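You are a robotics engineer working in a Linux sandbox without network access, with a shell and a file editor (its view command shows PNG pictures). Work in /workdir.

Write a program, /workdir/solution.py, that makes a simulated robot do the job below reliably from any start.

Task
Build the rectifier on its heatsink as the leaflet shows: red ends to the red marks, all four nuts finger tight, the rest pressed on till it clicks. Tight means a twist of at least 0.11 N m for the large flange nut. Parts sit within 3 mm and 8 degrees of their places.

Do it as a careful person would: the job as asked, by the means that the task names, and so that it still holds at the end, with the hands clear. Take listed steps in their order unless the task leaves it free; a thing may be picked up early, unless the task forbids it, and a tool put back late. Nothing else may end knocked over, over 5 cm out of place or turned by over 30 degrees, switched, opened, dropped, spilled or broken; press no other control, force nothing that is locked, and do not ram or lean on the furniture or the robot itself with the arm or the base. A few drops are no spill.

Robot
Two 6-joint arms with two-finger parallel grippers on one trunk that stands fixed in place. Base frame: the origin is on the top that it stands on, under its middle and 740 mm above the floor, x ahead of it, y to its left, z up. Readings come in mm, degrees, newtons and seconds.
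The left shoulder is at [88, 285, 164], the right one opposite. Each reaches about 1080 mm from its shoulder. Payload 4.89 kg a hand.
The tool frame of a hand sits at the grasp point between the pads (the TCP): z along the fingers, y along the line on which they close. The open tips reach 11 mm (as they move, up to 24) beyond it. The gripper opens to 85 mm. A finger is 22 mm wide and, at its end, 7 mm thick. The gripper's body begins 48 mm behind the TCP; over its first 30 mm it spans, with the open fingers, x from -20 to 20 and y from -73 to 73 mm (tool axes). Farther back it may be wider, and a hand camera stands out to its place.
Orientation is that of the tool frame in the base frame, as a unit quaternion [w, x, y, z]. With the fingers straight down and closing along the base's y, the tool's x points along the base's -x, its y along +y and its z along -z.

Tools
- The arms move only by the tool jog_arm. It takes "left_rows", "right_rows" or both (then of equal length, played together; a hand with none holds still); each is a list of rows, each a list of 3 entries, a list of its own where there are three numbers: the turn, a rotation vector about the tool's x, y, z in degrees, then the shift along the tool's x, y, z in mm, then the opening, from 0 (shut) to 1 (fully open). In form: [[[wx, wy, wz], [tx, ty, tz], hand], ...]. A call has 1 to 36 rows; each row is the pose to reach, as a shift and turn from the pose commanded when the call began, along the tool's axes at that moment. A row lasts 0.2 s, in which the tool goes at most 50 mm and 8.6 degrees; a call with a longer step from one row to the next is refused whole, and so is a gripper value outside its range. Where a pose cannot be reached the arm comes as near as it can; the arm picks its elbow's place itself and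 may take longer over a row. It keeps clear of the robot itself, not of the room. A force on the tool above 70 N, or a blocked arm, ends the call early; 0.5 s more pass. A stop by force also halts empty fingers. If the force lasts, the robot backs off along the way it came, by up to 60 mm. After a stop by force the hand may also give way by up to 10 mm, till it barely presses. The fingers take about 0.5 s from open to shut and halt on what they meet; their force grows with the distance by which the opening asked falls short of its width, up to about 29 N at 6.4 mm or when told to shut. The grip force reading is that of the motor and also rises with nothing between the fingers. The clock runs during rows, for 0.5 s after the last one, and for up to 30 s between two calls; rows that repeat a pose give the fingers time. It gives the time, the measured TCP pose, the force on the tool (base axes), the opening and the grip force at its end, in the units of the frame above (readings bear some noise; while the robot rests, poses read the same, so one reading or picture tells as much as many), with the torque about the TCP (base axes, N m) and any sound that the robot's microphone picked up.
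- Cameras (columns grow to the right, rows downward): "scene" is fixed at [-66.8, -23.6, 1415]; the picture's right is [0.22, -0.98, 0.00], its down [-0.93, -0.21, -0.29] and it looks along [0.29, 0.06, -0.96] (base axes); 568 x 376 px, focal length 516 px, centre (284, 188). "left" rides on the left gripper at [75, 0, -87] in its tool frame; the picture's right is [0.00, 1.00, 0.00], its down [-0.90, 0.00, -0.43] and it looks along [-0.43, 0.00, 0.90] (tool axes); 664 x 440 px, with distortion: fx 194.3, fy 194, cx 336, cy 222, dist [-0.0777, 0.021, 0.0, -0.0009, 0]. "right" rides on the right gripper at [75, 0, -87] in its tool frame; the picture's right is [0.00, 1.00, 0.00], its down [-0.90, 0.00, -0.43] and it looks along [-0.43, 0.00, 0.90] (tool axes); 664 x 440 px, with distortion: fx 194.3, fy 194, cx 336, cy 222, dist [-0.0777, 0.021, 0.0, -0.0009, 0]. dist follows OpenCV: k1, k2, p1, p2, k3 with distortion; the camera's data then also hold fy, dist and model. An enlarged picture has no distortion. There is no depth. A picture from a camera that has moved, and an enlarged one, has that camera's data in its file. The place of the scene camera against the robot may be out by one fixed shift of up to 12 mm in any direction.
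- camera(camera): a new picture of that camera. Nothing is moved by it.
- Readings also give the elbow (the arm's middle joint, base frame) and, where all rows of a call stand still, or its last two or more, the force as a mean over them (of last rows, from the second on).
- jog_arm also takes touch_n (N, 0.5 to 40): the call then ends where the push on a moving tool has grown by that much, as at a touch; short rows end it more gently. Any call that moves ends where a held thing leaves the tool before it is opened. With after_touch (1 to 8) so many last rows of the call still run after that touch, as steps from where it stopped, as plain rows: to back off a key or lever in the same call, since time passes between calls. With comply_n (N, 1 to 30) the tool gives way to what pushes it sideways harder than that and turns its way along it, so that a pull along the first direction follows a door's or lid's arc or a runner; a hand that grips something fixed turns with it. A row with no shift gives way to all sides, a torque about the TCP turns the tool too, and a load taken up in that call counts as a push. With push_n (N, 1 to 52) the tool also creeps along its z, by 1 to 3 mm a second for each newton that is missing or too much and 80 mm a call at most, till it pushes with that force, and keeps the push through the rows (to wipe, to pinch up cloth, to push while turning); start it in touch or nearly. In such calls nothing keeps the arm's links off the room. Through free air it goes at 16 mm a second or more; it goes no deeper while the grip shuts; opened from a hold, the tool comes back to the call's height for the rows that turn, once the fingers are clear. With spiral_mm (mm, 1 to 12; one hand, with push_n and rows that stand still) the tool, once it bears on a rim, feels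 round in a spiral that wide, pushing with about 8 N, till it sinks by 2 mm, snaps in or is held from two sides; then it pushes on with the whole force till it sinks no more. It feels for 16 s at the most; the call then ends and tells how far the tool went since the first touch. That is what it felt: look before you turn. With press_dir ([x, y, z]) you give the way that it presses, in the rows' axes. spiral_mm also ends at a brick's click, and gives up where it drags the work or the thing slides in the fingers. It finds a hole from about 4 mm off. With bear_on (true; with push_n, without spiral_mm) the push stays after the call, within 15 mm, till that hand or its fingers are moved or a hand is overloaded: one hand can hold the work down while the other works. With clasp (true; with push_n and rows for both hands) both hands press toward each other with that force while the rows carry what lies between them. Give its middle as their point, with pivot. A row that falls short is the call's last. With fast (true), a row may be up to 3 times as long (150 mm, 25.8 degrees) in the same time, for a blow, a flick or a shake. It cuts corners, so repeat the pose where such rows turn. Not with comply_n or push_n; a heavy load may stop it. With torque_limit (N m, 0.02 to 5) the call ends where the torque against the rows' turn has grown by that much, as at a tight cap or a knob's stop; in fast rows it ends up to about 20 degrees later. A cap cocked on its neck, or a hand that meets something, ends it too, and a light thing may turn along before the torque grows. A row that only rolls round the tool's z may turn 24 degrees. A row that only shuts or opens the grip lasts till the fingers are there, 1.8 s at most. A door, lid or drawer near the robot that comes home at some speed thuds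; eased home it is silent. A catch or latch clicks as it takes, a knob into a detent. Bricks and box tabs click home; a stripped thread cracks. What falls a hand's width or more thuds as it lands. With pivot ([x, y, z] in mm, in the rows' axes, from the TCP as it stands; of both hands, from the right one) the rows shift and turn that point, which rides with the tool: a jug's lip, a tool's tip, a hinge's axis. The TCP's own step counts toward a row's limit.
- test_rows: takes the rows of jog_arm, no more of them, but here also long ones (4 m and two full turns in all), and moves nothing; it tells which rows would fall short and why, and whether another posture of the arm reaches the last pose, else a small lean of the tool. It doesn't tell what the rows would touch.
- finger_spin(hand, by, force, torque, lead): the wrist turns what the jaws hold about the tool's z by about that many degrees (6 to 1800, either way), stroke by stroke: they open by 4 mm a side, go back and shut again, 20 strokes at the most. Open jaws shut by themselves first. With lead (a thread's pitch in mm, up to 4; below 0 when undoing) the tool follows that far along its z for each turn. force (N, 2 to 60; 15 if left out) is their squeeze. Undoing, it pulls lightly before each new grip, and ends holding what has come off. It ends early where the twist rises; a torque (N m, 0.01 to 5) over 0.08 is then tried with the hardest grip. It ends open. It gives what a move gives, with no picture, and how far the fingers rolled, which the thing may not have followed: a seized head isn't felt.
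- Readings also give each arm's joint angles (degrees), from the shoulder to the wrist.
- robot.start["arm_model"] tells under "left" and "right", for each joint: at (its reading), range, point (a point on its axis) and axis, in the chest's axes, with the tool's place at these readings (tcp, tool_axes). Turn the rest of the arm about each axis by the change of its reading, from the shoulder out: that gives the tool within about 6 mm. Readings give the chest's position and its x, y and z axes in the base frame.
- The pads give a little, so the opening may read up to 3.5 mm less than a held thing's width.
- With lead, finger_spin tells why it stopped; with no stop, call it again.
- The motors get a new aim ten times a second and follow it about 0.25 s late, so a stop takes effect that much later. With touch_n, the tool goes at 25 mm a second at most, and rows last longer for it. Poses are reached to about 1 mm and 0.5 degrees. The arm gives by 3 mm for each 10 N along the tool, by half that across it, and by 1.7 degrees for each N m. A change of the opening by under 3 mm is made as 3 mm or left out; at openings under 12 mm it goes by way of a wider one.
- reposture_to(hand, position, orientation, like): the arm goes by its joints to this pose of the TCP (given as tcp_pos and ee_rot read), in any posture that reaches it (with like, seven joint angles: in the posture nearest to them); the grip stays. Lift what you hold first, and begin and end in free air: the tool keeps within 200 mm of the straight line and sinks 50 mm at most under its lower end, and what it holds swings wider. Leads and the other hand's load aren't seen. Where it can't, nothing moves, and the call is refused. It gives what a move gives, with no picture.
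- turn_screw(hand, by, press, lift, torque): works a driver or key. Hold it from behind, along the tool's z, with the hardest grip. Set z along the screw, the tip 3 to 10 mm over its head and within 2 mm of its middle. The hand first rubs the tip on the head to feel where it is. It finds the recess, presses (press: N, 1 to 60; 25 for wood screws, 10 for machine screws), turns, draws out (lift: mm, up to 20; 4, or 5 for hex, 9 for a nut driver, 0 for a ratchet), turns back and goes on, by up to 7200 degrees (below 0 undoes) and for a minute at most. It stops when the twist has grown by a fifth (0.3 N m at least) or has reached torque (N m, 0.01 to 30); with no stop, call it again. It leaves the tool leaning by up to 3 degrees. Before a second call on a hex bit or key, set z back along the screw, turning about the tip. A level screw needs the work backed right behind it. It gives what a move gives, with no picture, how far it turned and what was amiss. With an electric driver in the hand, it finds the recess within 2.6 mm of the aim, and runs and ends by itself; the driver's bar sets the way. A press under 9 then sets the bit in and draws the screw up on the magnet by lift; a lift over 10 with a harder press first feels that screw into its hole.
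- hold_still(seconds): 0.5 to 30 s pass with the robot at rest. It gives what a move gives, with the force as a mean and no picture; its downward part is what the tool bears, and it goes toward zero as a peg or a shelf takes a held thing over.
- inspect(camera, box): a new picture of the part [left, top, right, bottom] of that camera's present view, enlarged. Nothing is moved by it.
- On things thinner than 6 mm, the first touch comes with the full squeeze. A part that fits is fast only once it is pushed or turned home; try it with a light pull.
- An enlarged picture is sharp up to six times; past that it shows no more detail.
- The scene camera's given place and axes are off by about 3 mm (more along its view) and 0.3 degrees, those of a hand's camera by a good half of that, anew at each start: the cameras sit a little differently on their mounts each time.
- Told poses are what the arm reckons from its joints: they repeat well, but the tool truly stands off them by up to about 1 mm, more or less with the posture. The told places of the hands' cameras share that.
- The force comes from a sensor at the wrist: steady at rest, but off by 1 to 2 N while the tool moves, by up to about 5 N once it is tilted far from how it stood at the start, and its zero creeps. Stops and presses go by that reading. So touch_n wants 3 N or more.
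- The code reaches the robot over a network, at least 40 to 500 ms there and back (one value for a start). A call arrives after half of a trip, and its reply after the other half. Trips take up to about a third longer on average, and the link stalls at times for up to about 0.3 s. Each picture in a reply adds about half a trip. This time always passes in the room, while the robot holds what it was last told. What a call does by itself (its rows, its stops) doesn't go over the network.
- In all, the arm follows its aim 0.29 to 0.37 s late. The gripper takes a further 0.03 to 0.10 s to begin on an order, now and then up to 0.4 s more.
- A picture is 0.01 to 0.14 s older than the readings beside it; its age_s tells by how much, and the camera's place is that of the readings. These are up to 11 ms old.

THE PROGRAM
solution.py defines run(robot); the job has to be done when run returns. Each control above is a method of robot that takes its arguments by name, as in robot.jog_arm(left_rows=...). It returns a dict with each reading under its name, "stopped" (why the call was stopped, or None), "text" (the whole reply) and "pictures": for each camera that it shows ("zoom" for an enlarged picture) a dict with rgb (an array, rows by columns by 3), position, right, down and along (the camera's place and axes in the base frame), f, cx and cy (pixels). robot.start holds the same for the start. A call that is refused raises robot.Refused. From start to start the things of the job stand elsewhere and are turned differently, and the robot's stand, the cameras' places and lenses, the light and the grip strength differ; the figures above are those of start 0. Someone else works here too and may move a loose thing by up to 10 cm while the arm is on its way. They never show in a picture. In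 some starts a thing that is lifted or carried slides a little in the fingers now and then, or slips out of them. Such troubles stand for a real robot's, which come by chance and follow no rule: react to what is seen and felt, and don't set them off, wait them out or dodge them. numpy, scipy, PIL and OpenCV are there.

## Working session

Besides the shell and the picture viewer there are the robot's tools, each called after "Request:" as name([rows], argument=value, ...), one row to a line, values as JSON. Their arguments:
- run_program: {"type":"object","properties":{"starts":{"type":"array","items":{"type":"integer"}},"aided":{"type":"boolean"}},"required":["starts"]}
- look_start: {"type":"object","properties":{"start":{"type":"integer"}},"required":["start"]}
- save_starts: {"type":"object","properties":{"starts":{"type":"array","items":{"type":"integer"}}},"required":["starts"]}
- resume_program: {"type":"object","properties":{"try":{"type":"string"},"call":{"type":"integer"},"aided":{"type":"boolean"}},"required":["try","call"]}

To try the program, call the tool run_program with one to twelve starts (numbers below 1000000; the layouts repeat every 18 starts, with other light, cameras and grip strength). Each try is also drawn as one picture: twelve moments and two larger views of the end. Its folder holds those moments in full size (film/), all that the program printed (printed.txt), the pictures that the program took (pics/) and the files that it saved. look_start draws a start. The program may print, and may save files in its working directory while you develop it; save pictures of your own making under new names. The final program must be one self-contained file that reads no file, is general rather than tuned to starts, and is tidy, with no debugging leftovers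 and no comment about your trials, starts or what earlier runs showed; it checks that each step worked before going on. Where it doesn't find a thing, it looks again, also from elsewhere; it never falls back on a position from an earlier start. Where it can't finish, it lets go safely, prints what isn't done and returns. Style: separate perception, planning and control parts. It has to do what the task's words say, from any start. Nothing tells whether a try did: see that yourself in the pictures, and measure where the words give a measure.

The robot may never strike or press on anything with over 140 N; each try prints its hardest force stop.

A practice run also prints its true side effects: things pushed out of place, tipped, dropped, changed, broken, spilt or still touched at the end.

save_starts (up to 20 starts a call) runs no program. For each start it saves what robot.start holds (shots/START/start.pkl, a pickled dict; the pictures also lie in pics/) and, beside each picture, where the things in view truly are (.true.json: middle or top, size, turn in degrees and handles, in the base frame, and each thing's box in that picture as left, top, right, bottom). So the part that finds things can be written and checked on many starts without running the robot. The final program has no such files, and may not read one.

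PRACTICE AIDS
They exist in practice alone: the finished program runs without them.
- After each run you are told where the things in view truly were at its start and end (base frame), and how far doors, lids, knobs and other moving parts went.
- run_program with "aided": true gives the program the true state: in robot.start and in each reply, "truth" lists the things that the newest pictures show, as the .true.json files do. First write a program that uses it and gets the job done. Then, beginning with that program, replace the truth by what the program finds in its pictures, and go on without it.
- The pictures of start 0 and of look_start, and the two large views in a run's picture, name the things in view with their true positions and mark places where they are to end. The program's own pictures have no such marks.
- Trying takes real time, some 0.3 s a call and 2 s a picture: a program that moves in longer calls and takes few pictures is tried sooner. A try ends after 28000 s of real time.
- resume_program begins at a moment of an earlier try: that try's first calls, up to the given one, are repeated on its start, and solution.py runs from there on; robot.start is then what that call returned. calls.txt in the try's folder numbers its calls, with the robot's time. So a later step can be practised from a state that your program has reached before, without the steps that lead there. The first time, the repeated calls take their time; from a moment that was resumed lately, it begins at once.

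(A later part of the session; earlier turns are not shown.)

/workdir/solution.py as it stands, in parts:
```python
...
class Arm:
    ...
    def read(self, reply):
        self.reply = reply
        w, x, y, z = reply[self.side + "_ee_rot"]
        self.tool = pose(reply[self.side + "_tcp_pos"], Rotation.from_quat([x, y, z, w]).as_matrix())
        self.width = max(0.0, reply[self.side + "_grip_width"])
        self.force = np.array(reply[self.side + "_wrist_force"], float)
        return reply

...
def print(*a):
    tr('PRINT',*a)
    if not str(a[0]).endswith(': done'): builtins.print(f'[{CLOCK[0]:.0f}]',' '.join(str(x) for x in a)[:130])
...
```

```bash
cd /workdir && cat src/20_view.py src/22_fit.py src/24_plan.py src/30_kinematics.py
```

```text
# ======================================================================================
# Perception: pictures, colours and the fitting of shapes
# ======================================================================================

class View:
    """One picture and its camera. `mount` corrects the told place of the camera."""

    def __init__(self, picture, mount=None, tool=None, opening=None):
        self.rgb = np.ascontiguousarray(picture["rgb"])
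        self.height, self.width = self.rgb.shape[:2]
        axes = np.array([picture["right"], picture["down"], picture["along"]], float).T
        self.told = pose(picture["position"], Rotation.from_matrix(axes).as_matrix())
        self.mount = np.eye(4) if mount is None else mount
        self.focal = np.array([picture["f"], picture.get("fy", picture["f"])], float)
        self.centre = np.array([picture["cx"], picture["cy"]], float) - 0.5
        self.distortion = picture.get("dist")
        self.tool, self.opening = tool, opening
        self.smooth = cv2.GaussianBlur(self.rgb.astype(np.float32), (0, 0), 0.8)

    @property
    def camera(self):
        return self.told @ self.mount

    @property
    def eye(self):
        return self.camera[:3, 3]

    def project(self, points):
        local = apply(inverse(self.camera), points)
        flat = local[..., :2] / np.maximum(local[..., 2:], 1.0)
        if self.distortion is not None:
            flat = distort(flat, self.distortion)
        return flat * self.focal + self.centre

    def ray(self, pixels):
        flat = (np.asarray(pixels, float) - self.centre) / self.focal
        if self.distortion is not None:
            seen = flat.copy()
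            for _ in range(12):
                flat = flat + 0.7 * (seen - distort(flat, self.distortion))
        return np.concatenate([flat, np.ones_like(flat[..., :1])], -1) @ self.camera[:3, :3].T

    def on_level(self, pixels, z):
        """The points at height z that show at these pixels."""
        ray = self.ray(pixels)
        return self.eye + ray * (z - self.eye[2]) / np.minimum(ray[..., 2:], -1e-6)

    def contains(self, pixels, margin=0):
        return ((pixels >= margin) & (pixels <= np.array([self.width, self.height]) - 1 - margin)).all(-1)

    def scale(self, point):
        """Pixels per mm at a point."""
        return self.focal[0] / max(apply(inverse(self.camera), point)[2], 1.0)


def distort(flat, coefficients):
    k1, k2, p1, p2, k3 = coefficients
    x, y = flat[..., 0], flat[..., 1]
    r2 = np.minimum(x * x + y * y, 9.0)
    gain = 1 + r2 * (k1 + r2 * (k2 + r2 * k3))
    return np.stack([x * gain + 2 * p1 * x * y + p2 * (r2 + 2 * x * x),
                     y * gain + p1 * (r2 + 2 * y * y) + 2 * p2 * x * y], -1)


def lookup(image, pixels):
    """Bilinear values of an image at pixels of shape (rows, columns, 2)."""
    return cv2.remap(image, pixels.astype(np.float32), None, cv2.INTER_LINEAR,
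                     borderMode=cv2.BORDER_REPLICATE)


class EdgeMatch:
    """The edges of a shape at a pose, paired with the nearest edges of one picture."""

    def __init__(self, view, shape, where, reach, covers=()):
        self.view = view
        index = shape.visible(apply(inverse(where), view.eye))
        points = apply(where, shape.points[index])
        pixels = view.project(points)
        keep = view.contains(pixels, 3)
        for cover, cover_pose in covers:
            back = inverse(cover_pose)
            keep[keep] = ~cover.hides(apply(back, points[keep]), apply(back, view.eye))
        self.index, self.points, pixels = index[keep], points[keep], pixels[keep]
        self.count = len(self.index)
        self.offset = self.strength = np.zeros(0)
        self.normals = self.targets = np.zeros((0, 2))
        if not self.count:
            return
        ahead = view.project(self.points + 0.2 * shape.tangents[self.index] @ where[:3, :3].T)
        along = unit(ahead - pixels)
        self.normals = np.c_[-along[:, 1], along[:, 0]]
        self.offset, self.strength = self._search(pixels, along, reach)
        self.targets = pixels + self.offset[:, None] * self.normals

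    def _search(self, pixels, along, reach):
        steps = np.arange(-math.ceil(reach) - 2, math.ceil(reach) + 3)
        line = pixels[:, None] + steps[:, None] * self.normals[:, None]
        profile = np.mean([lookup(self.view.smooth, line + k * along[:, None])
                           for k in (-2, 0, 2)], 0)
        slope = np.linalg.norm(profile[:, 2:] - profile[:, :-2], axis=2)
        level = profile.mean(2)
        before, peak, after = slope[:, :-2], slope[:, 1:-1], slope[:, 2:]
        contrast = peak / (level[:, 2:-2] + 40.0)
        steps = steps[2:-2]
        merit = (np.sqrt(np.minimum(contrast, 0.25)) * ((peak >= before) & (peak > after))
                 * (contrast > 0.03) * np.exp(-0.5 * (steps / (0.6 * reach + 0.5)) ** 2))
        rows, best = np.arange(len(pixels)), merit.argmax(1)
        before, peak, after = before[rows, best], peak[rows, best], after[rows, best]
        fine = 0.5 * (after - before) / np.maximum(2 * peak - before - after, 1e-6)
        strength = np.clip(contrast[rows, best] / 0.15, 0, 1) * (merit[rows, best] > 0)
        return steps[best] + np.clip(fine, -0.5, 0.5), strength

    def weights(self, reach):
        return self.strength * np.clip(1 - (self.offset / (1.2 * reach)) ** 2, 0, 1) ** 2

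    def gradients(self):
        """How each pixel moves along its normal as its point moves in the camera's frame."""
        local = apply(inverse(self.view.camera), self.points)
        depth = local[:, 2:]
        sideways = self.normals * self.view.focal / depth
        return local, np.c_[sideways, -(sideways * local[:, :2] / depth).sum(1)]

    def pose_jacobian(self, pivot):
        push = self.gradients()[1] @ self.view.camera[:3, :3].T
        return np.c_[push, np.radians(np.cross(self.points - pivot, push))]

    def mount_jacobian(self):
        local, push = self.gradients()
        return -np.c_[push, np.radians(np.cross(local, push))]


def nudged(where, step, pivot):
    """A pose shifted by step[:3] and turned by step[3:] about the pivot."""
    rotation = turn(step[3:])
    return pose(pivot + step[:3] + rotation @ (where[:3, 3] - pivot), rotation @ where[:3, :3])


EDGE_WEIGHT = 0.15
FINE_REACHES = (8, 6, 4, 3, 2, 2)


class Fit:
    """A fitted pose, with the share of the shape's visible edges that the pictures bear out."""

    def __init__(self, where, matches):
        self.pose = where
        self.count = sum(match.count for match in matches)
        good = sum(((np.abs(m.offset) < 1.2) & (m.strength > 0.2)).sum() for m in matches)
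        self.share = good / max(self.count, 1)


def spread(shifts, turns, axes=np.eye(3)):
    """Information matrix of a pose known to within these shifts and turns along the axes."""
    both = np.kron(np.eye(2), axes)
    return both @ np.diag(1 / np.square(np.r_[shifts, turns])) @ both.T


def fit_pose(views, shape, start, information, reaches=FINE_REACHES, covers=None, prior=None):
    """Moves a shape till its edges lie on those of the pictures. `information` tells how well
    `prior` (or the start) is known; `covers` gives for a view what may hide the shape."""
    where, prior = start, start if prior is None else prior
    for reach in (*reaches, None):
        matches = [EdgeMatch(view, shape, where, reach or 2, covers(view) if covers else ())
                   for view in views]
        pivot = apply(where, shape.middle)
        error = np.r_[pivot - apply(prior, shape.middle), turn_vector(where[:3, :3] @ prior[:3, :3].T)]
        normal, pull = information.copy(), -information @ error
        for match in matches:
            if match.count:
                jacobian = match.pose_jacobian(pivot)
                weights = match.weights(reach or 2) * EDGE_WEIGHT / max(1, (reach or 2) / 3) ** 2
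                normal += jacobian.T @ (jacobian * weights[:, None])
                pull += jacobian.T @ (weights * match.offset)
        if reach is None:
            return Fit(where, matches)
        where = nudged(where, np.linalg.solve(normal, pull), pivot)


def fit_mount(views):
    """How the camera truly sits on its hand, from pictures of the hand's own pads: the correction
    of its told place, and the share of the pads' edges that bear it out."""
    known, fits = np.diag(1 / np.square([2.5] * 3 + [0.1] * 3)), []
    pads = [pads_shape(view.opening) for view in views]
    starts = itertools.product((0, -1.5, 1.5, -3, 3), (0, -2.5, 2.5), (0, -3.5, 3.5))
    for start in sorted(starts, key=lambda start: np.linalg.norm(np.divide(start, (1.5, 2, 3)))):
        mount = np.r_[start, 0.0, 0, 0]
        for reach in (20, 14, 9, 6, 4, 3, 2, 2):
            normal, pull, matches = known.copy(), -known @ mount, []
            for view, shape in zip(views, pads):
                view.mount = pose(mount[:3], turn(mount[3:]))
                matches.append(EdgeMatch(view, shape, view.tool, reach))
                jacobian = matches[-1].mount_jacobian()
                weights = matches[-1].weights(reach) * EDGE_WEIGHT / max(1, reach / 3) ** 2 / len(views)
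                normal += jacobian.T @ (jacobian * weights[:, None])
                pull += jacobian.T @ (weights * matches[-1].offset)
            mount = mount + np.linalg.solve(normal, pull)
        fits.append(Fit(pose(mount[:3], turn(mount[3:])), matches))
        if fits[-1].share > 0.86:
            break
    return max(fits, key=lambda fit: fit.share)


def reaches_for(view, point, distance):
    """Falling widths of search, in pixels, that find edges up to a distance in mm away."""
    widest = max(distance * view.scale(point), 4.0)
    return (*np.geomspace(widest, 2, math.ceil(math.log(widest / 2, 1.45)) + 1), 2)


def hand_cover(view):
    """The gripper that carries a view's camera, as something that hides what lies behind."""
    if view.tool is None:
        return []
    return [(fingers_shape(round(view.opening)), view.tool)]


@functools.lru_cache(maxsize=None)
def fingers_shape(width):
    solids = hand_shape(width).solids
    return Shape(solids[:1] + solids[3:], spacing=50.0)


class PlanView(View):
    """Pictures taken from one place, joined into one that looks straight down on a part of the
    bench. The first picture takes in all the others and sets their brightness."""

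    def __init__(self, views, low, high, pixel_size):
        first = views[0]
        columns, rows = np.ceil((np.asarray(high) - low) / pixel_size).astype(int)
        super().__init__({"rgb": np.zeros((rows, columns, 3), np.float32), "position": first.eye,
                          "right": X, "down": -Y, "along": -Z, "f": first.eye[2] / pixel_size,
                          "cx": (first.eye[0] - low[0]) / pixel_size,
                          "cy": (high[1] - first.eye[1]) / pixel_size},
                         tool=first.tool, opening=first.opening)
        self.pixel_size = pixel_size
        coarse = self.on_level(8.0 * pixel_grid(columns // 8 + 2, rows // 8 + 2), 0.0)
        fine = pixel_grid(columns, rows) / 8
        total = np.zeros((rows, columns), np.float32)
        for view in views:
            pixels = lookup(view.project(coarse).astype(np.float32), fine)
            colours = lookup(view.rgb.astype(np.float32), pixels)
            inside = np.minimum(pixels, np.float32([view.width - 1, view.height - 1]) - pixels)
            weight = np.clip(np.minimum(inside[..., 0], inside[..., 1]) / 12, 0, 1)
            samples = colours[::6, ::6]
            if view is first:
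                reference, weight = samples, weight * 1e-3
            else:
                usable = ((weight[::6, ::6] > 0) & (np.minimum(samples, reference).min(2) > 35)
                          & (np.maximum(samples, reference).max(2) < 240))
                if usable.any():
                    colours = colours * np.median(reference[usable] / samples[usable], 0)
            self.rgb += colours * weight[..., None]
            total += weight
        self.rgb /= np.maximum(total, 1e-9)[..., None]
        self.smooth = cv2.GaussianBlur(self.rgb, (0, 0), 0.8)
        self.seen = total > 0


def pixel_grid(columns, rows):
    return np.dstack(np.meshgrid(np.arange(columns, dtype=np.float32), np.arange(rows, dtype=np.float32)))


def fill(image, pixels, value):
    """Paints the convex outline of some pixels."""
    corners = cv2.convexHull(np.round(np.clip(pixels, -2e4, 2e4) * 8).astype(np.int32))
    cv2.fillConvexPoly(image, corners, value, shift=3)


def grown(mask, pixels):
    return cv2.dilate(mask.astype(np.uint8), np.ones((2 * pixels + 1,) * 2, np.uint8)) > 0


def bench_colour(rgb, usable):
    """The colour of the bare bench at every pixel, shadows and all."""
    small = cv2.resize(rgb, None, fx=0.125, fy=0.125, interpolation=cv2.INTER_AREA)
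    usable = cv2.resize(usable.astype(np.float32), small.shape[1::-1], interpolation=cv2.INTER_AREA) > 0.9
    logs = np.log(small + 4)
    tint = logs - logs.mean(2, keepdims=True)
    usable &= (np.abs(tint).max(2) < 0.25) & (small.min(2) > 25) & (small.max(2) < 250)
    if not usable.any():
        return np.full_like(rgb, 128)
    samples = np.c_[tint[usable] / 0.025, logs[usable].mean(1) / 0.25]
    tried = samples[::len(samples) // 60 + 1]
    centre = tried[np.argmax((np.linalg.norm(tried[:, None] - samples, axis=2) < 1).sum(1))]
    usable &= np.linalg.norm(tint / 0.025 - centre[:3], axis=2) < 2.6
    field = np.broadcast_to(np.median(logs[usable], 0), logs.shape)
    for blur, tolerance in ((14, 0.7), (6, 0.3), (3, 0.14)):
        weight = (usable & (np.abs((logs - field).mean(2)) < tolerance)).astype(np.float32)
        field = field + (cv2.GaussianBlur((logs - field) * weight[..., None], (0, 0), blur)
                         / (cv2.GaussianBlur(weight, (0, 0), blur)[..., None] + 0.02))
    return cv2.resize(np.exp(field) - 4, rgb.shape[1::-1], interpolation=cv2.INTER_LINEAR)


# ======================================================================================
# Planning: the arms' postures, clearances and paths
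# ======================================================================================

FINGERS_DOWN = np.diag([-1.0, 1.0, -1.0])
UPPER_ARM, FOREARM, SIDE_STEP, WRIST_STEP, TOOL_LENGTH = 425.0, 392.0, 134.0, 100.0, 242.0


def pointing_down(yaw, lean=0.0):
    """Tool orientation turned by yaw about the vertical and leaned about its closing line."""
    return turn(Z * yaw) @ FINGERS_DOWN @ turn(Y * lean)


def beads(start, end, radius, count):
    return np.c_[np.linspace(start, end, count), np.full(count, radius)]


def sphere_gap(a, b, margins=0.0):
    """The least gap between two sets of spheres, less a margin for each of the first."""
    return (cdist(a[:, :3], b[:, :3]) - (a[:, 3] + margins)[:, None] - b[:, 3]).min()


MAST = np.vstack([beads((0, 0, 0), (0, 0, 70), 52, 3), beads((-85, 0, 100), (48, 0, 100), 32, 7),
                  beads((0, 0, 100), (-240, 0, 1100), 24, 36)])
HAND_BEADS = np.array([(80, 0, -100, 30), (0, 0, -142, 42), (-8, 0, -105, 48), (0, 0, -65, 30),
                       (0, 45, -75, 28), (0, -45, -75, 28), (0, 38, -38, 25), (0, -38, -38, 25)], float)
FINGER_BEADS = np.array([(0, 20, 3, 22), (0, -20, 3, 22)], float)


class Linkage:
    """One arm. A posture is (swing, reach, height, pitch, bend, roll): the first joint, the place
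    of the first wrist joint in the arm's plane, and the three angles of the wrist."""

    def __init__(self, model, chest):
        self.base = np.array(model["point"][0], float) + chest
        self.mirror = np.array([1.0, math.copysign(1, model["axis"][0][2]), 1.0])
        self.limits = np.array([model["range"][k] for k in (0, 1, 3, 4, 5, 6)], float)

    def posture(self, tool):
        """The posture that puts the tool at a pose, or None."""
        along, across = tool[:3, 2] * self.mirror, tool[:3, 0] * self.mirror
        wrist = (tool[:3, 3] - self.base) * self.mirror - TOOL_LENGTH * along
        radius = math.hypot(wrist[0], wrist[1])
        if radius < SIDE_STEP + 10:
            return None
        swing = heading(wrist) - math.degrees(math.asin(SIDE_STEP / radius))
        ahead, side = self._plane(swing)
        bend = -math.asin(np.clip(along @ side, -1, 1))
        hang = along + side * math.sin(bend)
        pitch = math.atan2(-hang @ ahead, -hang[2])
        link = math.cos(pitch) * ahead - math.sin(pitch) * Z
        first = wrist - WRIST_STEP * link
        roll = math.atan2(-np.cross(link, across) @ along, -link @ across)
        return np.array([wrap(swing), first @ ahead, first[2], *np.degrees([pitch, bend, roll])])

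    @staticmethod
    def _plane(swing):
        c, s = math.cos(math.radians(swing)), math.sin(math.radians(swing))
        return np.array([c, s, 0]), np.array([-s, c, 0])

    def joints(self, posture):
        """The six joint angles of a posture, or None beyond the arm's span."""
        swing, reach, height, pitch, bend, roll = posture
        cosine = (reach ** 2 + height ** 2 - UPPER_ARM ** 2 - FOREARM ** 2) / (2 * UPPER_ARM * FOREARM)
        if abs(cosine) > 1:
            return None
        elbow = math.acos(cosine)
        lift = math.atan2(reach, height) - math.atan2(FOREARM * math.sin(elbow), UPPER_ARM + FOREARM * cosine)
        lift, elbow = math.degrees(lift), math.degrees(elbow)
        return np.array([swing, lift, elbow, lift + elbow - pitch, 90 + bend, roll])

    def allows(self, posture):
        joints = None if posture is None else self.joints(posture)
        margin = np.array([2, 2, 1, 2, 2, 2])
        return (joints is not None and joints[2] > 14 and abs(posture[4]) < 66
                and np.all(joints > self.limits[:, 0] + margin)
                and np.all(joints < self.limits[:, 1] - margin))

    def _wrist(self, posture):
        ahead, side = self._plane(posture[0])
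        pitch, bend, roll = np.radians(posture[3:])
        link = math.cos(pitch) * ahead - math.sin(pitch) * Z
        along = -(math.sin(pitch) * ahead + math.cos(pitch) * Z) * math.cos(bend) - side * math.sin(bend)
        across = -link * math.cos(roll) - np.cross(along, link) * math.sin(roll)
        return ahead, side, link, along, across, posture[1] * ahead + posture[2] * Z

    def tool(self, posture):
        _, side, link, along, across, first = self._wrist(posture)
        point = first + SIDE_STEP * side + WRIST_STEP * link + TOOL_LENGTH * along
        along, across = along * self.mirror, across * self.mirror
        return pose(self.base + point * self.mirror, np.array([across, np.cross(along, across), along]).T)

    def spheres(self, posture):
        """The arm as spheres: (base and upper arm, elbow and forearm, wrist, hand)."""
        ahead, side, link, along, _, first = self._wrist(posture)
        lift = math.radians(self.joints(posture)[1])
        elbow = UPPER_ARM * (math.sin(lift) * ahead + math.cos(lift) * Z)
        second, third = first + SIDE_STEP * side, first + SIDE_STEP * side + WRIST_STEP * link
        groups = [np.vstack([beads(-self.base[2] * Z, -67 * Z, 74, 3), beads(-24 * Z, 20 * Z, 58, 2),
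                             beads(40 * side, 158 * side, 61, 4),
                             beads(138 * side, elbow + 138 * side, 53, 11)]),
                  np.vstack([beads(elbow + 20 * side, elbow + 150 * side, 58, 4),
                             beads(elbow + 7 * side, elbow + 1.1 * (first - elbow) + 7 * side, 42, 13)]),
                  np.vstack([beads(first - 6 * side, second, 42, 5), beads(second - 20 * link, third, 42, 5),
                             beads(third - 20 * along, third + 70 * along, 42, 4)])]
        for group in groups:
            group[:, :3] = self.base + group[:, :3] * self.mirror
        return (*groups, np.c_[apply(self.tool(posture), HAND_BEADS[:, :3]), HAND_BEADS[:, 3]])
```

```bash
cd /workdir && cat src/26_find.py; grep -c . /tmp/g3.out; grep -c False /tmp/g3.out; grep False /tmp/g3.out | cut -c1-300
```

```text
def ramp(value, zero, one):
    return np.clip((value - zero) / (one - zero), 0, 1)


def colour_maps(rgb, bench):
    """For each colour of the parts, how well every pixel agrees with it (0 to 1)."""
    red, green, blue = cv2.split(np.log((rgb + 4) / (bench + 4)).astype(np.float32))
    light = np.maximum(np.maximum(red, green), blue)
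    tint, hue = cv2.cartToPolar(red - green, blue - green, angleInDegrees=True)

    def hued(middle, width, least):
        return ramp(np.abs(wrap(hue - middle)), width + 3, width - 3) * ramp(tint, 0.6 * least, 1.2 * least)

    pale = ramp(tint, 0.24, 0.14)
    maps = {"red": hued(5, 24, 0.28), "yellow": hued(-90, 13, 0.5), "blue": hued(140, 28, 0.34),
            "wood": hued(-63, 12, 0.22), "white": pale * ramp(light, 0.12, 0.3),
            "black": ramp(tint, 0.4, 0.25) * ramp(light, -0.2, -0.55),
            "thing": ramp(np.hypot(tint / 0.06, light / 0.2), 0.7, 1.3)}
    glare = (np.maximum(0.5 * ramp(light, 0.35, 0.55), 0.8 * ramp(rgb[..., 0], 225, 245))
             * (1 - np.maximum(maps["red"], maps["yellow"])))
    maps["copper"] = np.maximum(hued(-38, 16, 0.26), glare)
    maps["brass"] = np.maximum(hued(-66, 14, 0.18), glare)
    maps["steel"] = np.maximum(hued(145, 35, 0.085) * ramp(tint, 0.55, 0.4), 0.8 * maps["white"])
    maps["blank"] = maps["white"]
    maps["hole"] = np.maximum(ramp(light, -0.15, -0.45), 0.4 * maps["steel"])
    return maps


class Thing:
    """A part of some kind at a pose. `quality` tells how well the pictures bore it out.
    A `stray` was found by a search, and need not lie flat on the bench."""

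    def __init__(self, kind, where, quality=1.0, stray=False):
        self.kind, self.pose, self.quality, self.stray = kind, where, quality, stray

    @property
    def middle(self):
        return apply(self.pose, self.kind.shape.middle)

    @property
    def hull(self):
        return apply(self.pose, self.kind.shape.hull)


def tip_over(up):
    """The least rotation that makes a direction point straight up."""
    axis = np.cross(up, Z)
    return turn((unit(axis) if axis.any() else X) * angle_between(up, Z))


def resting(kind, up, yaw, spot):
    """The pose of a part that lies with one direction up, its middle straight over a spot."""
    rotation = turn(Z * yaw) @ tip_over(up)
    middle = rotation @ kind.shape.middle
    return pose(spot - [middle[0], middle[1], (kind.shape.hull @ rotation[2]).min()], rotation)


def nearest_lie(kind, where):
    """The direction that points up when a part is laid down with the least turn from a pose."""
    up = where[2, :3]
    if up[2] > 0.7:
        return Z
    lies = [turn(Z * yaw) @ lie for lie in kind.ups for yaw in range(0, 360, kind.period or 10)]
    return max(lies, key=lambda lie: lie @ up)


def laid_down(kind, where, view):
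    """The nearest pose in which a part rests on the bench, on the same line of sight."""
    shape = kind.shape
    rotation = tip_over(where[:3, :3] @ nearest_lie(kind, where)) @ where[:3, :3]
    height = ((shape.middle - shape.hull) @ rotation[2]).max()
    middle = view.on_level(view.project(apply(where, shape.middle)), height)
    return pose(middle - rotation @ shape.middle, rotation)


def stencils(shape, where, project, size):
    """How a shape looks from above: a mask for each of its colours, and one for all of it."""
    patches = [(apply(where, solid.points), solid.colour) for solid in shape.solids]
    patches.sort(key=lambda patch: round(patch[0][:, 2].mean()))
    patches += [(apply(where, mark.points), mark.colour) for mark in shape.marks
                if mark.colour and where[2, :3] @ mark.normal > 0.7]
    colours = list({colour for _, colour in patches})
    labels = np.zeros(size, np.uint8)
    for points, colour in patches:
        fill(labels, project(points), 1 + colours.index(colour))
    return {colour: labels == 1 + k for k, colour in enumerate(colours) if colour}, labels > 0


CLEAR_FIND, LEAST_FIND = 0.75, 0.5


class Finder:
    """Finds the parts in a plan view. `free` is where they are still looked for, and `riddles`
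    are the patches (colour, area, spot) that no part explains well."""

    def __init__(self, plan, spheres, fixtures=()):
        self.plan, self.riddles = plan, []
        hidden = (~plan.seen).astype(np.uint8)
        for *centre, radius in spheres[spheres[:, 2] + spheres[:, 3] < plan.eye[2] - 30]:
            sight = unit(centre - plan.eye)
            across = unit(np.cross(sight, Y))
            rim = circle(radius, sides=12) @ np.array([across, np.cross(sight, across)])
            fill(hidden, plan.project(centre + rim), 1)
        for shape, where in hand_cover(plan):
            for solid in shape.solids:
                fill(hidden, plan.project(apply(where, solid.points)), 1)
        self.open = hidden == 0
        self.free = self.open.copy()
        for shape, where in fixtures:
            self.block_out(shape, where, 3.0)
        self.maps = colour_maps(plan.smooth, bench_colour(plan.smooth, self.free))

    def block_out(self, shape, where, margin=2.0):
        mask = np.zeros(self.free.shape, np.uint8)
        for solid in shape.solids:
            fill(mask, self.plan.project(apply(where, solid.points)), 1)
        self.free &= ~grown(mask, round(margin / self.plan.pixel_size))

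    def claim(self, thing):
        """Blocks out a thing, but not a link that lies on its rest."""
        above = self.free & (self.maps["copper"] > 0.55) & (thing.kind is LINK_REST)
        self.block_out(thing.kind.shape, thing.pose)
        self.free |= above

    def keep_to(self, outline):
        mask = np.zeros(self.free.shape, np.uint8)
        fill(mask, self.plan.project(outline), 1)
        self.free &= mask > 0

    def shows(self, points, mask=None):
        """Which of the points lie in the part of the picture that is open to view."""
        pixels = self.plan.project(points)
        mask = self.open if mask is None else mask
        inside = self.plan.contains(pixels) & (points[..., 2] < self.plan.eye[2])
        column, row = np.where(inside[..., None], pixels, 0).round().astype(int).transpose(-1, *range(pixels.ndim - 1))
        return inside & mask[row, column]

    def misses(self, thing):
        """Whether the spot of a thing is in clear view, and it is not there."""
        return self.shows(thing.hull, self.free).all() and self.agreement(thing.kind, thing.pose) < 0.25

    def blobs(self, colour, usable, least_width=0):
        """Areas (mm^2), middles, half sizes and masks of the patches of a colour, largest first."""
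        mask = ((self.maps[colour] > 0.55) & usable).astype(np.uint8)
        mask = cv2.morphologyEx(mask, cv2.MORPH_CLOSE, np.ones((3, 3), np.uint8))
        size = round(least_width / self.plan.pixel_size / 2) * 2 + 1
        mask = cv2.morphologyEx(mask, cv2.MORPH_OPEN, np.ones((size, size), np.uint8))
        _, labels, stats, _ = cv2.connectedComponentsWithStats(mask)
        for k in 1 + np.argsort(-stats[1:, 4]):
            yield (stats[k, 4] * self.plan.pixel_size ** 2, stats[k, :2] + stats[k, 2:4] // 2,
                   stats[k, 2:4].max() / 2, lambda k=k: labels == k)

    def heatsink(self, done):
        """The fit of the heatsink with the parts of so many steps, by its two red marks, or None."""
        marks = [self.plan.on_level(middle, HEATSINK_TOP) for area, middle, *_
                 in self.blobs("red", self.open) if 110 < area < 420]
        fits = []
        for a, b in itertools.permutations(marks, 2):
            if abs(np.linalg.norm(b - a) - 72) < 6:
                start = pose((a + b) / 2, turn(Z * heading(b - a))) @ pose((0, 57, 0))
                fits.append(fit_pose([self.plan], assembly_shape(done), start,
                                     spread((4, 4, 0.5), (0.1, 0.1, 3)), covers=hand_cover))
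        best = max(fits, key=lambda fit: fit.share, default=None)
        return best if best and best.share > 0.45 and best.count > 200 else None

    def parts(self, kinds, tumbled):
        """The parts of these kinds that lie on the bench. Those of a tumbled kind may lie any
        way up. Clear finds come first, doubtful ones share out what is left."""
        found, doubtful = [], []
        for colour, rivals in itertools.groupby(kinds, lambda kind: kind.colour):
            rivals, untried = list(rivals), np.ones_like(self.free)
            lies = [(kind, up) for kind in rivals for up in kind.ups
                    if up is Z or kind in tumbled or kind.unsteady]
            for _ in range(12):
                blobs = self.blobs(colour, self.free & untried, rivals[0].least_width)
                area, middle, half, mask = next(blobs, (0,) * 4)
                if area < rivals[0].least_area:
                    break
                thing = self.identify(lies, middle, half)
                if thing and thing.quality > CLEAR_FIND:
                    found.append(thing)
                    self.claim(thing)
                else:
                    doubtful += [thing] if thing else []
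                    self.riddles.append((colour, area, self.plan.on_level(middle, 12.0)))
                    untried &= ~mask()
        for thing in sorted(doubtful, key=lambda thing: -thing.quality * thing.kind.shape.radius ** 0.1):
            if self.agreement(thing.kind, thing.pose) > 0.3:
                found.append(thing)
                self.claim(thing)
        return found

    def _evidence(self, colour, middle, half):
        """A cut-out round a pixel: 1 for the colour, -1 against it, 0 where that isn't known."""
        cut = [cv2.remap(image, pixel_grid(2 * half, 2 * half) + np.float32(middle - half), None,
                         cv2.INTER_NEAREST) for image in (self.maps[colour], self.free.view(np.uint8))]
        return (2 * cut[0] - 1) * cut[1]

    def identify(self, lies, middle, half):
        """The part that best explains a patch round a pixel, given as (kind, up) what it may be."""
        radius = lies[0][0].shape.radius / self.plan.pixel_size
        if half > 3 * radius:
            return None
        things = [self.refine(kind, where) for kind, where in self._guesses(lies, middle, half)]
        best = max(things, key=lambda thing: thing.quality + 0.06 * (thing.pose[2, 2] > 0.9))
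        return best if best.quality > LEAST_FIND else None

    def _guesses(self, lies, middle, half):
        """The few resting poses that explain the colours round a pixel best."""
        radius = lies[0][0].shape.radius / self.plan.pixel_size
        step = max(1, round(radius / 22))
        size = round(1.25 * radius / step) + 3
        play = round(min(half, radius) * 0.6 / step) + 3
        reach = size + play

        @functools.lru_cache(maxsize=None)
        def evidence(colour):
            return cv2.resize(self._evidence(colour, middle, reach * step), (2 * reach, 2 * reach),
                              interpolation=cv2.INTER_AREA)

        guesses = []
        for kind, up in lies:
            height = apply(resting(kind, up, 0, np.zeros(3)), kind.shape.middle)[2]
            spot = self.plan.on_level(middle, height) * (1, 1, 0)
            for yaw in kind.yaws(up, 400):
                masks, whole = stencils(kind.shape, resting(kind, up, yaw, spot),
                                        lambda p: (self.plan.project(p) - middle + 0.5) / step + size - 0.5,
                                        (2 * size, 2 * size))
                masks = {colour: mask.astype(np.float32) for colour, mask in masks.items()}
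                score = sum(cv2.matchTemplate(evidence(colour), mask, cv2.TM_CCORR)
                            for colour, mask in masks.items())
                _, gain, _, corner = cv2.minMaxLoc(score)
                pixel = middle + (np.array(corner) - play) * step
                guesses.append((gain, kind, tuple(up), yaw, self.plan.on_level(pixel, height) * (1, 1, 0)))
        guesses.sort(key=lambda guess: -guess[0])
        chosen = []
        for gain, kind, up, yaw, spot in guesses:
            period = (kind.period or 1) if abs(up[2]) > 0.99 else 360
            if (gain >= guesses[0][0] - 0.3 * abs(guesses[0][0]) and len(chosen) < 6
                    and not any(kind is k and up == u and abs(wrap(yaw - y, period)) < 25
                                for k, u, y, _ in chosen)):
                chosen.append((kind, up, yaw, spot))
        return [(kind, resting(kind, np.array(up), yaw, spot)) for kind, up, yaw, spot in chosen]

    def refine(self, kind, start):
        """The part fitted near a pose: lying flat, or else propped on something."""
        reach = min(12.0, max(4.0, kind.shape.radius / 9 / self.plan.pixel_size))
        reaches = (reach, 0.7 * reach, *FINE_REACHES[2:])
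        flat = fit_pose([self.plan], kind.shape, start, spread((4, 4, 0.3), (0.3, 0.3, 8)), reaches, hand_cover)
        fits = [(flat.share, flat)]
        if kind.shape.radius > 40:
            free = fit_pose([self.plan], kind.shape, flat.pose, spread((8, 8, 8), (8, 8, 8)), reaches, hand_cover)
            fits.append((free.share - 0.06, free))
        share, fit = max(fits, key=lambda pair: pair[0])
        return Thing(kind, fit.pose, math.sqrt(max(share, 0) * self.agreement(kind, fit.pose)))

    def agreement(self, kind, where):
        """How well the colours on and round a part agree with a pose of it (0 to 1)."""
        middle = self.plan.project(apply(where, kind.shape.middle)).round()
        half = round(1.4 * kind.shape.radius / self.plan.pixel_size) + 8
        masks, whole = stencils(kind.shape, where, lambda p: self.plan.project(p) - middle + half,
                                (2 * half, 2 * half))
        evidence = {colour: self._evidence(colour, middle, half) for colour in {*masks, kind.colour}}
        known = evidence[kind.colour] != 0
        if not any(mask.any() for mask in masks.values()) or known[whole].mean() < 0.6:
            return 0.0
        shares = [(mask.sum() ** 0.5, 0.5 + 0.5 * evidence[colour][mask].mean())
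                  for colour, mask in masks.items() if mask.any()]
        weights, shares = np.array(shares).T
        inside = np.exp(np.average(np.log(0.1 + 0.9 * shares), weights=weights))
        distance = cv2.distanceTransform((~whole).view(np.uint8), cv2.DIST_L2, 3) * self.plan.pixel_size
        around = np.maximum(evidence[kind.colour][(distance > 1.5) & (distance < 5)], 0).mean()
        return float(np.clip(inside - (0.5 if kind.colour == "black" else 1.2) * around, 0, 1))


class LeafletFinder:
    """Gathers, picture by picture, where the lower edge of the leaflet behind the heatsink runs."""

    def __init__(self, heatsink):
        self.frames = [heatsink @ pose((0, distance, -HEATSINK_TOP), turn(Z * yaw))
                       for yaw in range(-9, 10) for distance in range(140, 270, 3)]
        self.along = np.arange(-380, 381, 5.0)
        self.votes = np.zeros((len(self.frames), len(self.along)))

    def add(self, finder):
        line = self.along[:, None] * X
        sides = []
        for offsets in ((3, 7, 14), (-3, -7, -14)):
            points = [np.array([apply(frame, line + Y * offset) for frame in self.frames]) for offset in offsets]
            sides.append((np.mean([lookup(finder.maps["thing"], finder.plan.project(p)) for p in points], 0),
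                          finder.shows(points[-1])))
        (behind, open_behind), (before, open_before) = sides
        self.votes += (behind - before - 0.35) * open_behind * open_before

    def best(self):
        """The pose of the middle of that edge, or None while too little of it was seen."""
        sums = cv2.boxFilter(self.votes, -1, (round(LEAFLET_WIDTH / 5) + 1, 1), normalize=False,
                             borderType=cv2.BORDER_CONSTANT) - np.abs(self.along) / 1000
        row, column = np.unravel_index(sums.argmax(), sums.shape)
        return self.frames[row] @ pose(self.along[column] * X) if sums.max() > 8 else None


200
1
92 2 False 16s mod:r1 mod:r1 cap:r1 swi:r1 red link NO PLAN [215. 396.  21.] 14s lin:r1 1:r1 2:r2 3:r0 4:r1 boo:r1 sen:l3
```

```bash
cd /workdir; ls; ls src dev | head -100; wc -l src/*.py; cat dev/build.py
```

```text
dev
pics
runs
shots
solution.py
src
start0
v
dev:
_resume.py
b3.pkl
b4.pkl
base.py
bound.pkl
bound2.pkl
build.py
c1.py
c2.py
cache_0.pkl
cache_1.pkl
cache_10.pkl
cache_11.pkl
cache_12.pkl
cache_13.pkl
cache_14.pkl
cache_15.pkl
cache_16.pkl
cache_17.pkl
cache_2.pkl
cache_3.pkl
cache_4.pkl
cache_5.pkl
cache_6.pkl
cache_7.pkl
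cache_8.pkl
cache_9.pkl
cols.pkl
e1.py
e2.py
e3.py
e4.py
e5.py
e6.py
ed.py
exp.py
fit1.pkl
g1.py
g10.py
g11.py
g12.py
g2.py
g3.py
g4.py
g5.py
g6.py
g7.py
g8.py
g9.py
h_drag.py
h_drop.py
h_fault.py
h_fault2.py
h_fault3.py
h_links.py
h_nut.py
h_one.py
h_side.py
h_tight.py
lib.py
m1.py
ml.py
mont.py
nuts.py
p1.py
p2.py
p3.py
p4.py
p5.py
p6.py
p7.py
p8.py
q1.py
q2.py
q3.py
q4.py
q5.py
q6.py
q7.py
q8.py
res.py
s1.py
s2.py
s3.py
s4.py
s5.py
s6.py
slides.py
sv.py
t1.py
t2.py
t3.py
t4.py
t5.py
t6.py
t7.py
t8.py
trace.py
truth.py
    82 src/00_head.py
   159 src/10_shapes.py
   223 src/12_parts.py
   137 src/20_view.py
    84 src/22_fit.py
    71 src/24_plan.py
   302 src/26_find.py
    77 src/27_measure.py
   175 src/27_search.py
   118 src/28_bench.py
   110 src/30_kinematics.py
   175 src/32_space.py
   302 src/34_moves.py
    73 src/36_lookout.py
   202 src/40_control.py
    75 src/42_crew.py
   477 src/50_job.py
  2842 total
import glob,sys
src=''.join(open(f).read() for f in sorted(glob.glob('/workdir/src/*.py')))
for extra in sys.argv[1:]: src+='\n\n'+open(extra).read()
src=src.rstrip()+'\n'
compile(src,'solution.py','exec')
open('/workdir/solution.py','w').write(src)
print(len(src.split('\n')),'lines')
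```

```bash
cd /workdir; python3 dev/build.py; grep -n -i "hook\|trace\|truth\|open(\|pickle\|\.save\|imwrite" solution.py; python3 -m pyflakes solution.py 2>&1 | head; cat > /tmp/unused.py <<'EOF'
import ast,re,collections
src=open('/workdir/solution.py').read()
t=ast.parse(src)
names=collections.Counter(re.findall(r'[A-Za-z_][A-Za-z0-9_]*',src))
for n in ast.walk(t):
    if isinstance(n,(ast.FunctionDef,ast.ClassDef)) and names[n.name]<2: print('unused def',n.name,n.lineno)
    if isinstance(n,ast.FunctionDef):
        used={m.id for m in ast.walk(n) if isinstance(m,ast.Name) and isinstance(m.ctx,ast.Load)}
        for a in n.args.args+n.args.kwonlyargs:
            if a.arg not in used and a.arg!='self': print('unused arg',n.name,a.arg,n.lineno)
        for m in ast.walk(n):
            if isinstance(m,ast.Name) and isinstance(m.ctx,ast.Store) and m.id not in used and m.id!='_': print('unused local',n.name,m.id,m.lineno)
for n in t.body:
    if isinstance(n,ast.Assign):
        for m in ast.walk(n):
            if isinstance(m,ast.Name) and isinstance(m.ctx,ast.Store) and names[m.id]<2: print('unused const',m.id,n.lineno)
    if isinstance(n,(ast.Import,ast.ImportFrom)):
        for a in n.names:
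            nm=a.asname or a.name
            if names[nm]<2: print('unused import',nm)
for n in ast.walk(t):
    if isinstance(n,ast.Attribute) and isinstance(n.ctx,ast.Store) and names[n.attr]<2: print('unused attr',n.attr,n.lineno)
EOF
python3 /tmp/unused.py; grep -n "lean\b" src/*.py | head; grep -n "prior" src/*.py; grep -n "done" src/26_find.py; grep -n "\.heatsink(" src/*.py
```

```text
2843 lines
python3.13: No module named pyflakes
unused local _guesses whole 982
unused arg _candidates where 1946
unused arg _candidates obstacles 1946
unused arg lay_on step 2763
src/27_search.py:153:    """The part that two searches from different places agree on, or None. It is unlikely to lean
src/27_search.py:154:    where there is nothing to lean on."""
src/30_kinematics.py:9:def pointing_down(yaw, lean=0.0):
src/30_kinematics.py:11:    return turn(Z * yaw) @ FINGERS_DOWN @ turn(Y * lean)
src/34_moves.py:53:    into that lie. To let it go like that spares the hand a steep lean."""
src/34_moves.py:71:    greatest_lean, slant_step = 52.0, 15
src/34_moves.py:219:        if -rotation[2, 2] < math.cos(math.radians(self.greatest_lean)) or abs(rotation[2, 1]) > 0.72:
src/34_moves.py:221:        lean = angle_between(rotation[:, 2], -Z)
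src/34_moves.py:227:                costs[side] = lean / 8 + (posture[5] / 130) ** 2
src/34_moves.py:278:    greatest_lean, slant_step = 62.0, 5
src/22_fit.py:21:def fit_pose(views, shape, start, information, reaches=FINE_REACHES, covers=None, prior=None):
src/22_fit.py:23:    `prior` (or the start) is known; `covers` gives for a view what may hide the shape."""
src/22_fit.py:24:    where, prior = start, start if prior is None else prior
src/22_fit.py:29:        error = np.r_[pivot - apply(prior, shape.middle), turn_vector(where[:3, :3] @ prior[:3, :3].T)]
153:    def heatsink(self, done):
161:                fits.append(fit_pose([self.plan], assembly_shape(done), start,
src/50_job.py:94:            fit = Finder(plan, self.crew.spheres()).heatsink(0)
```

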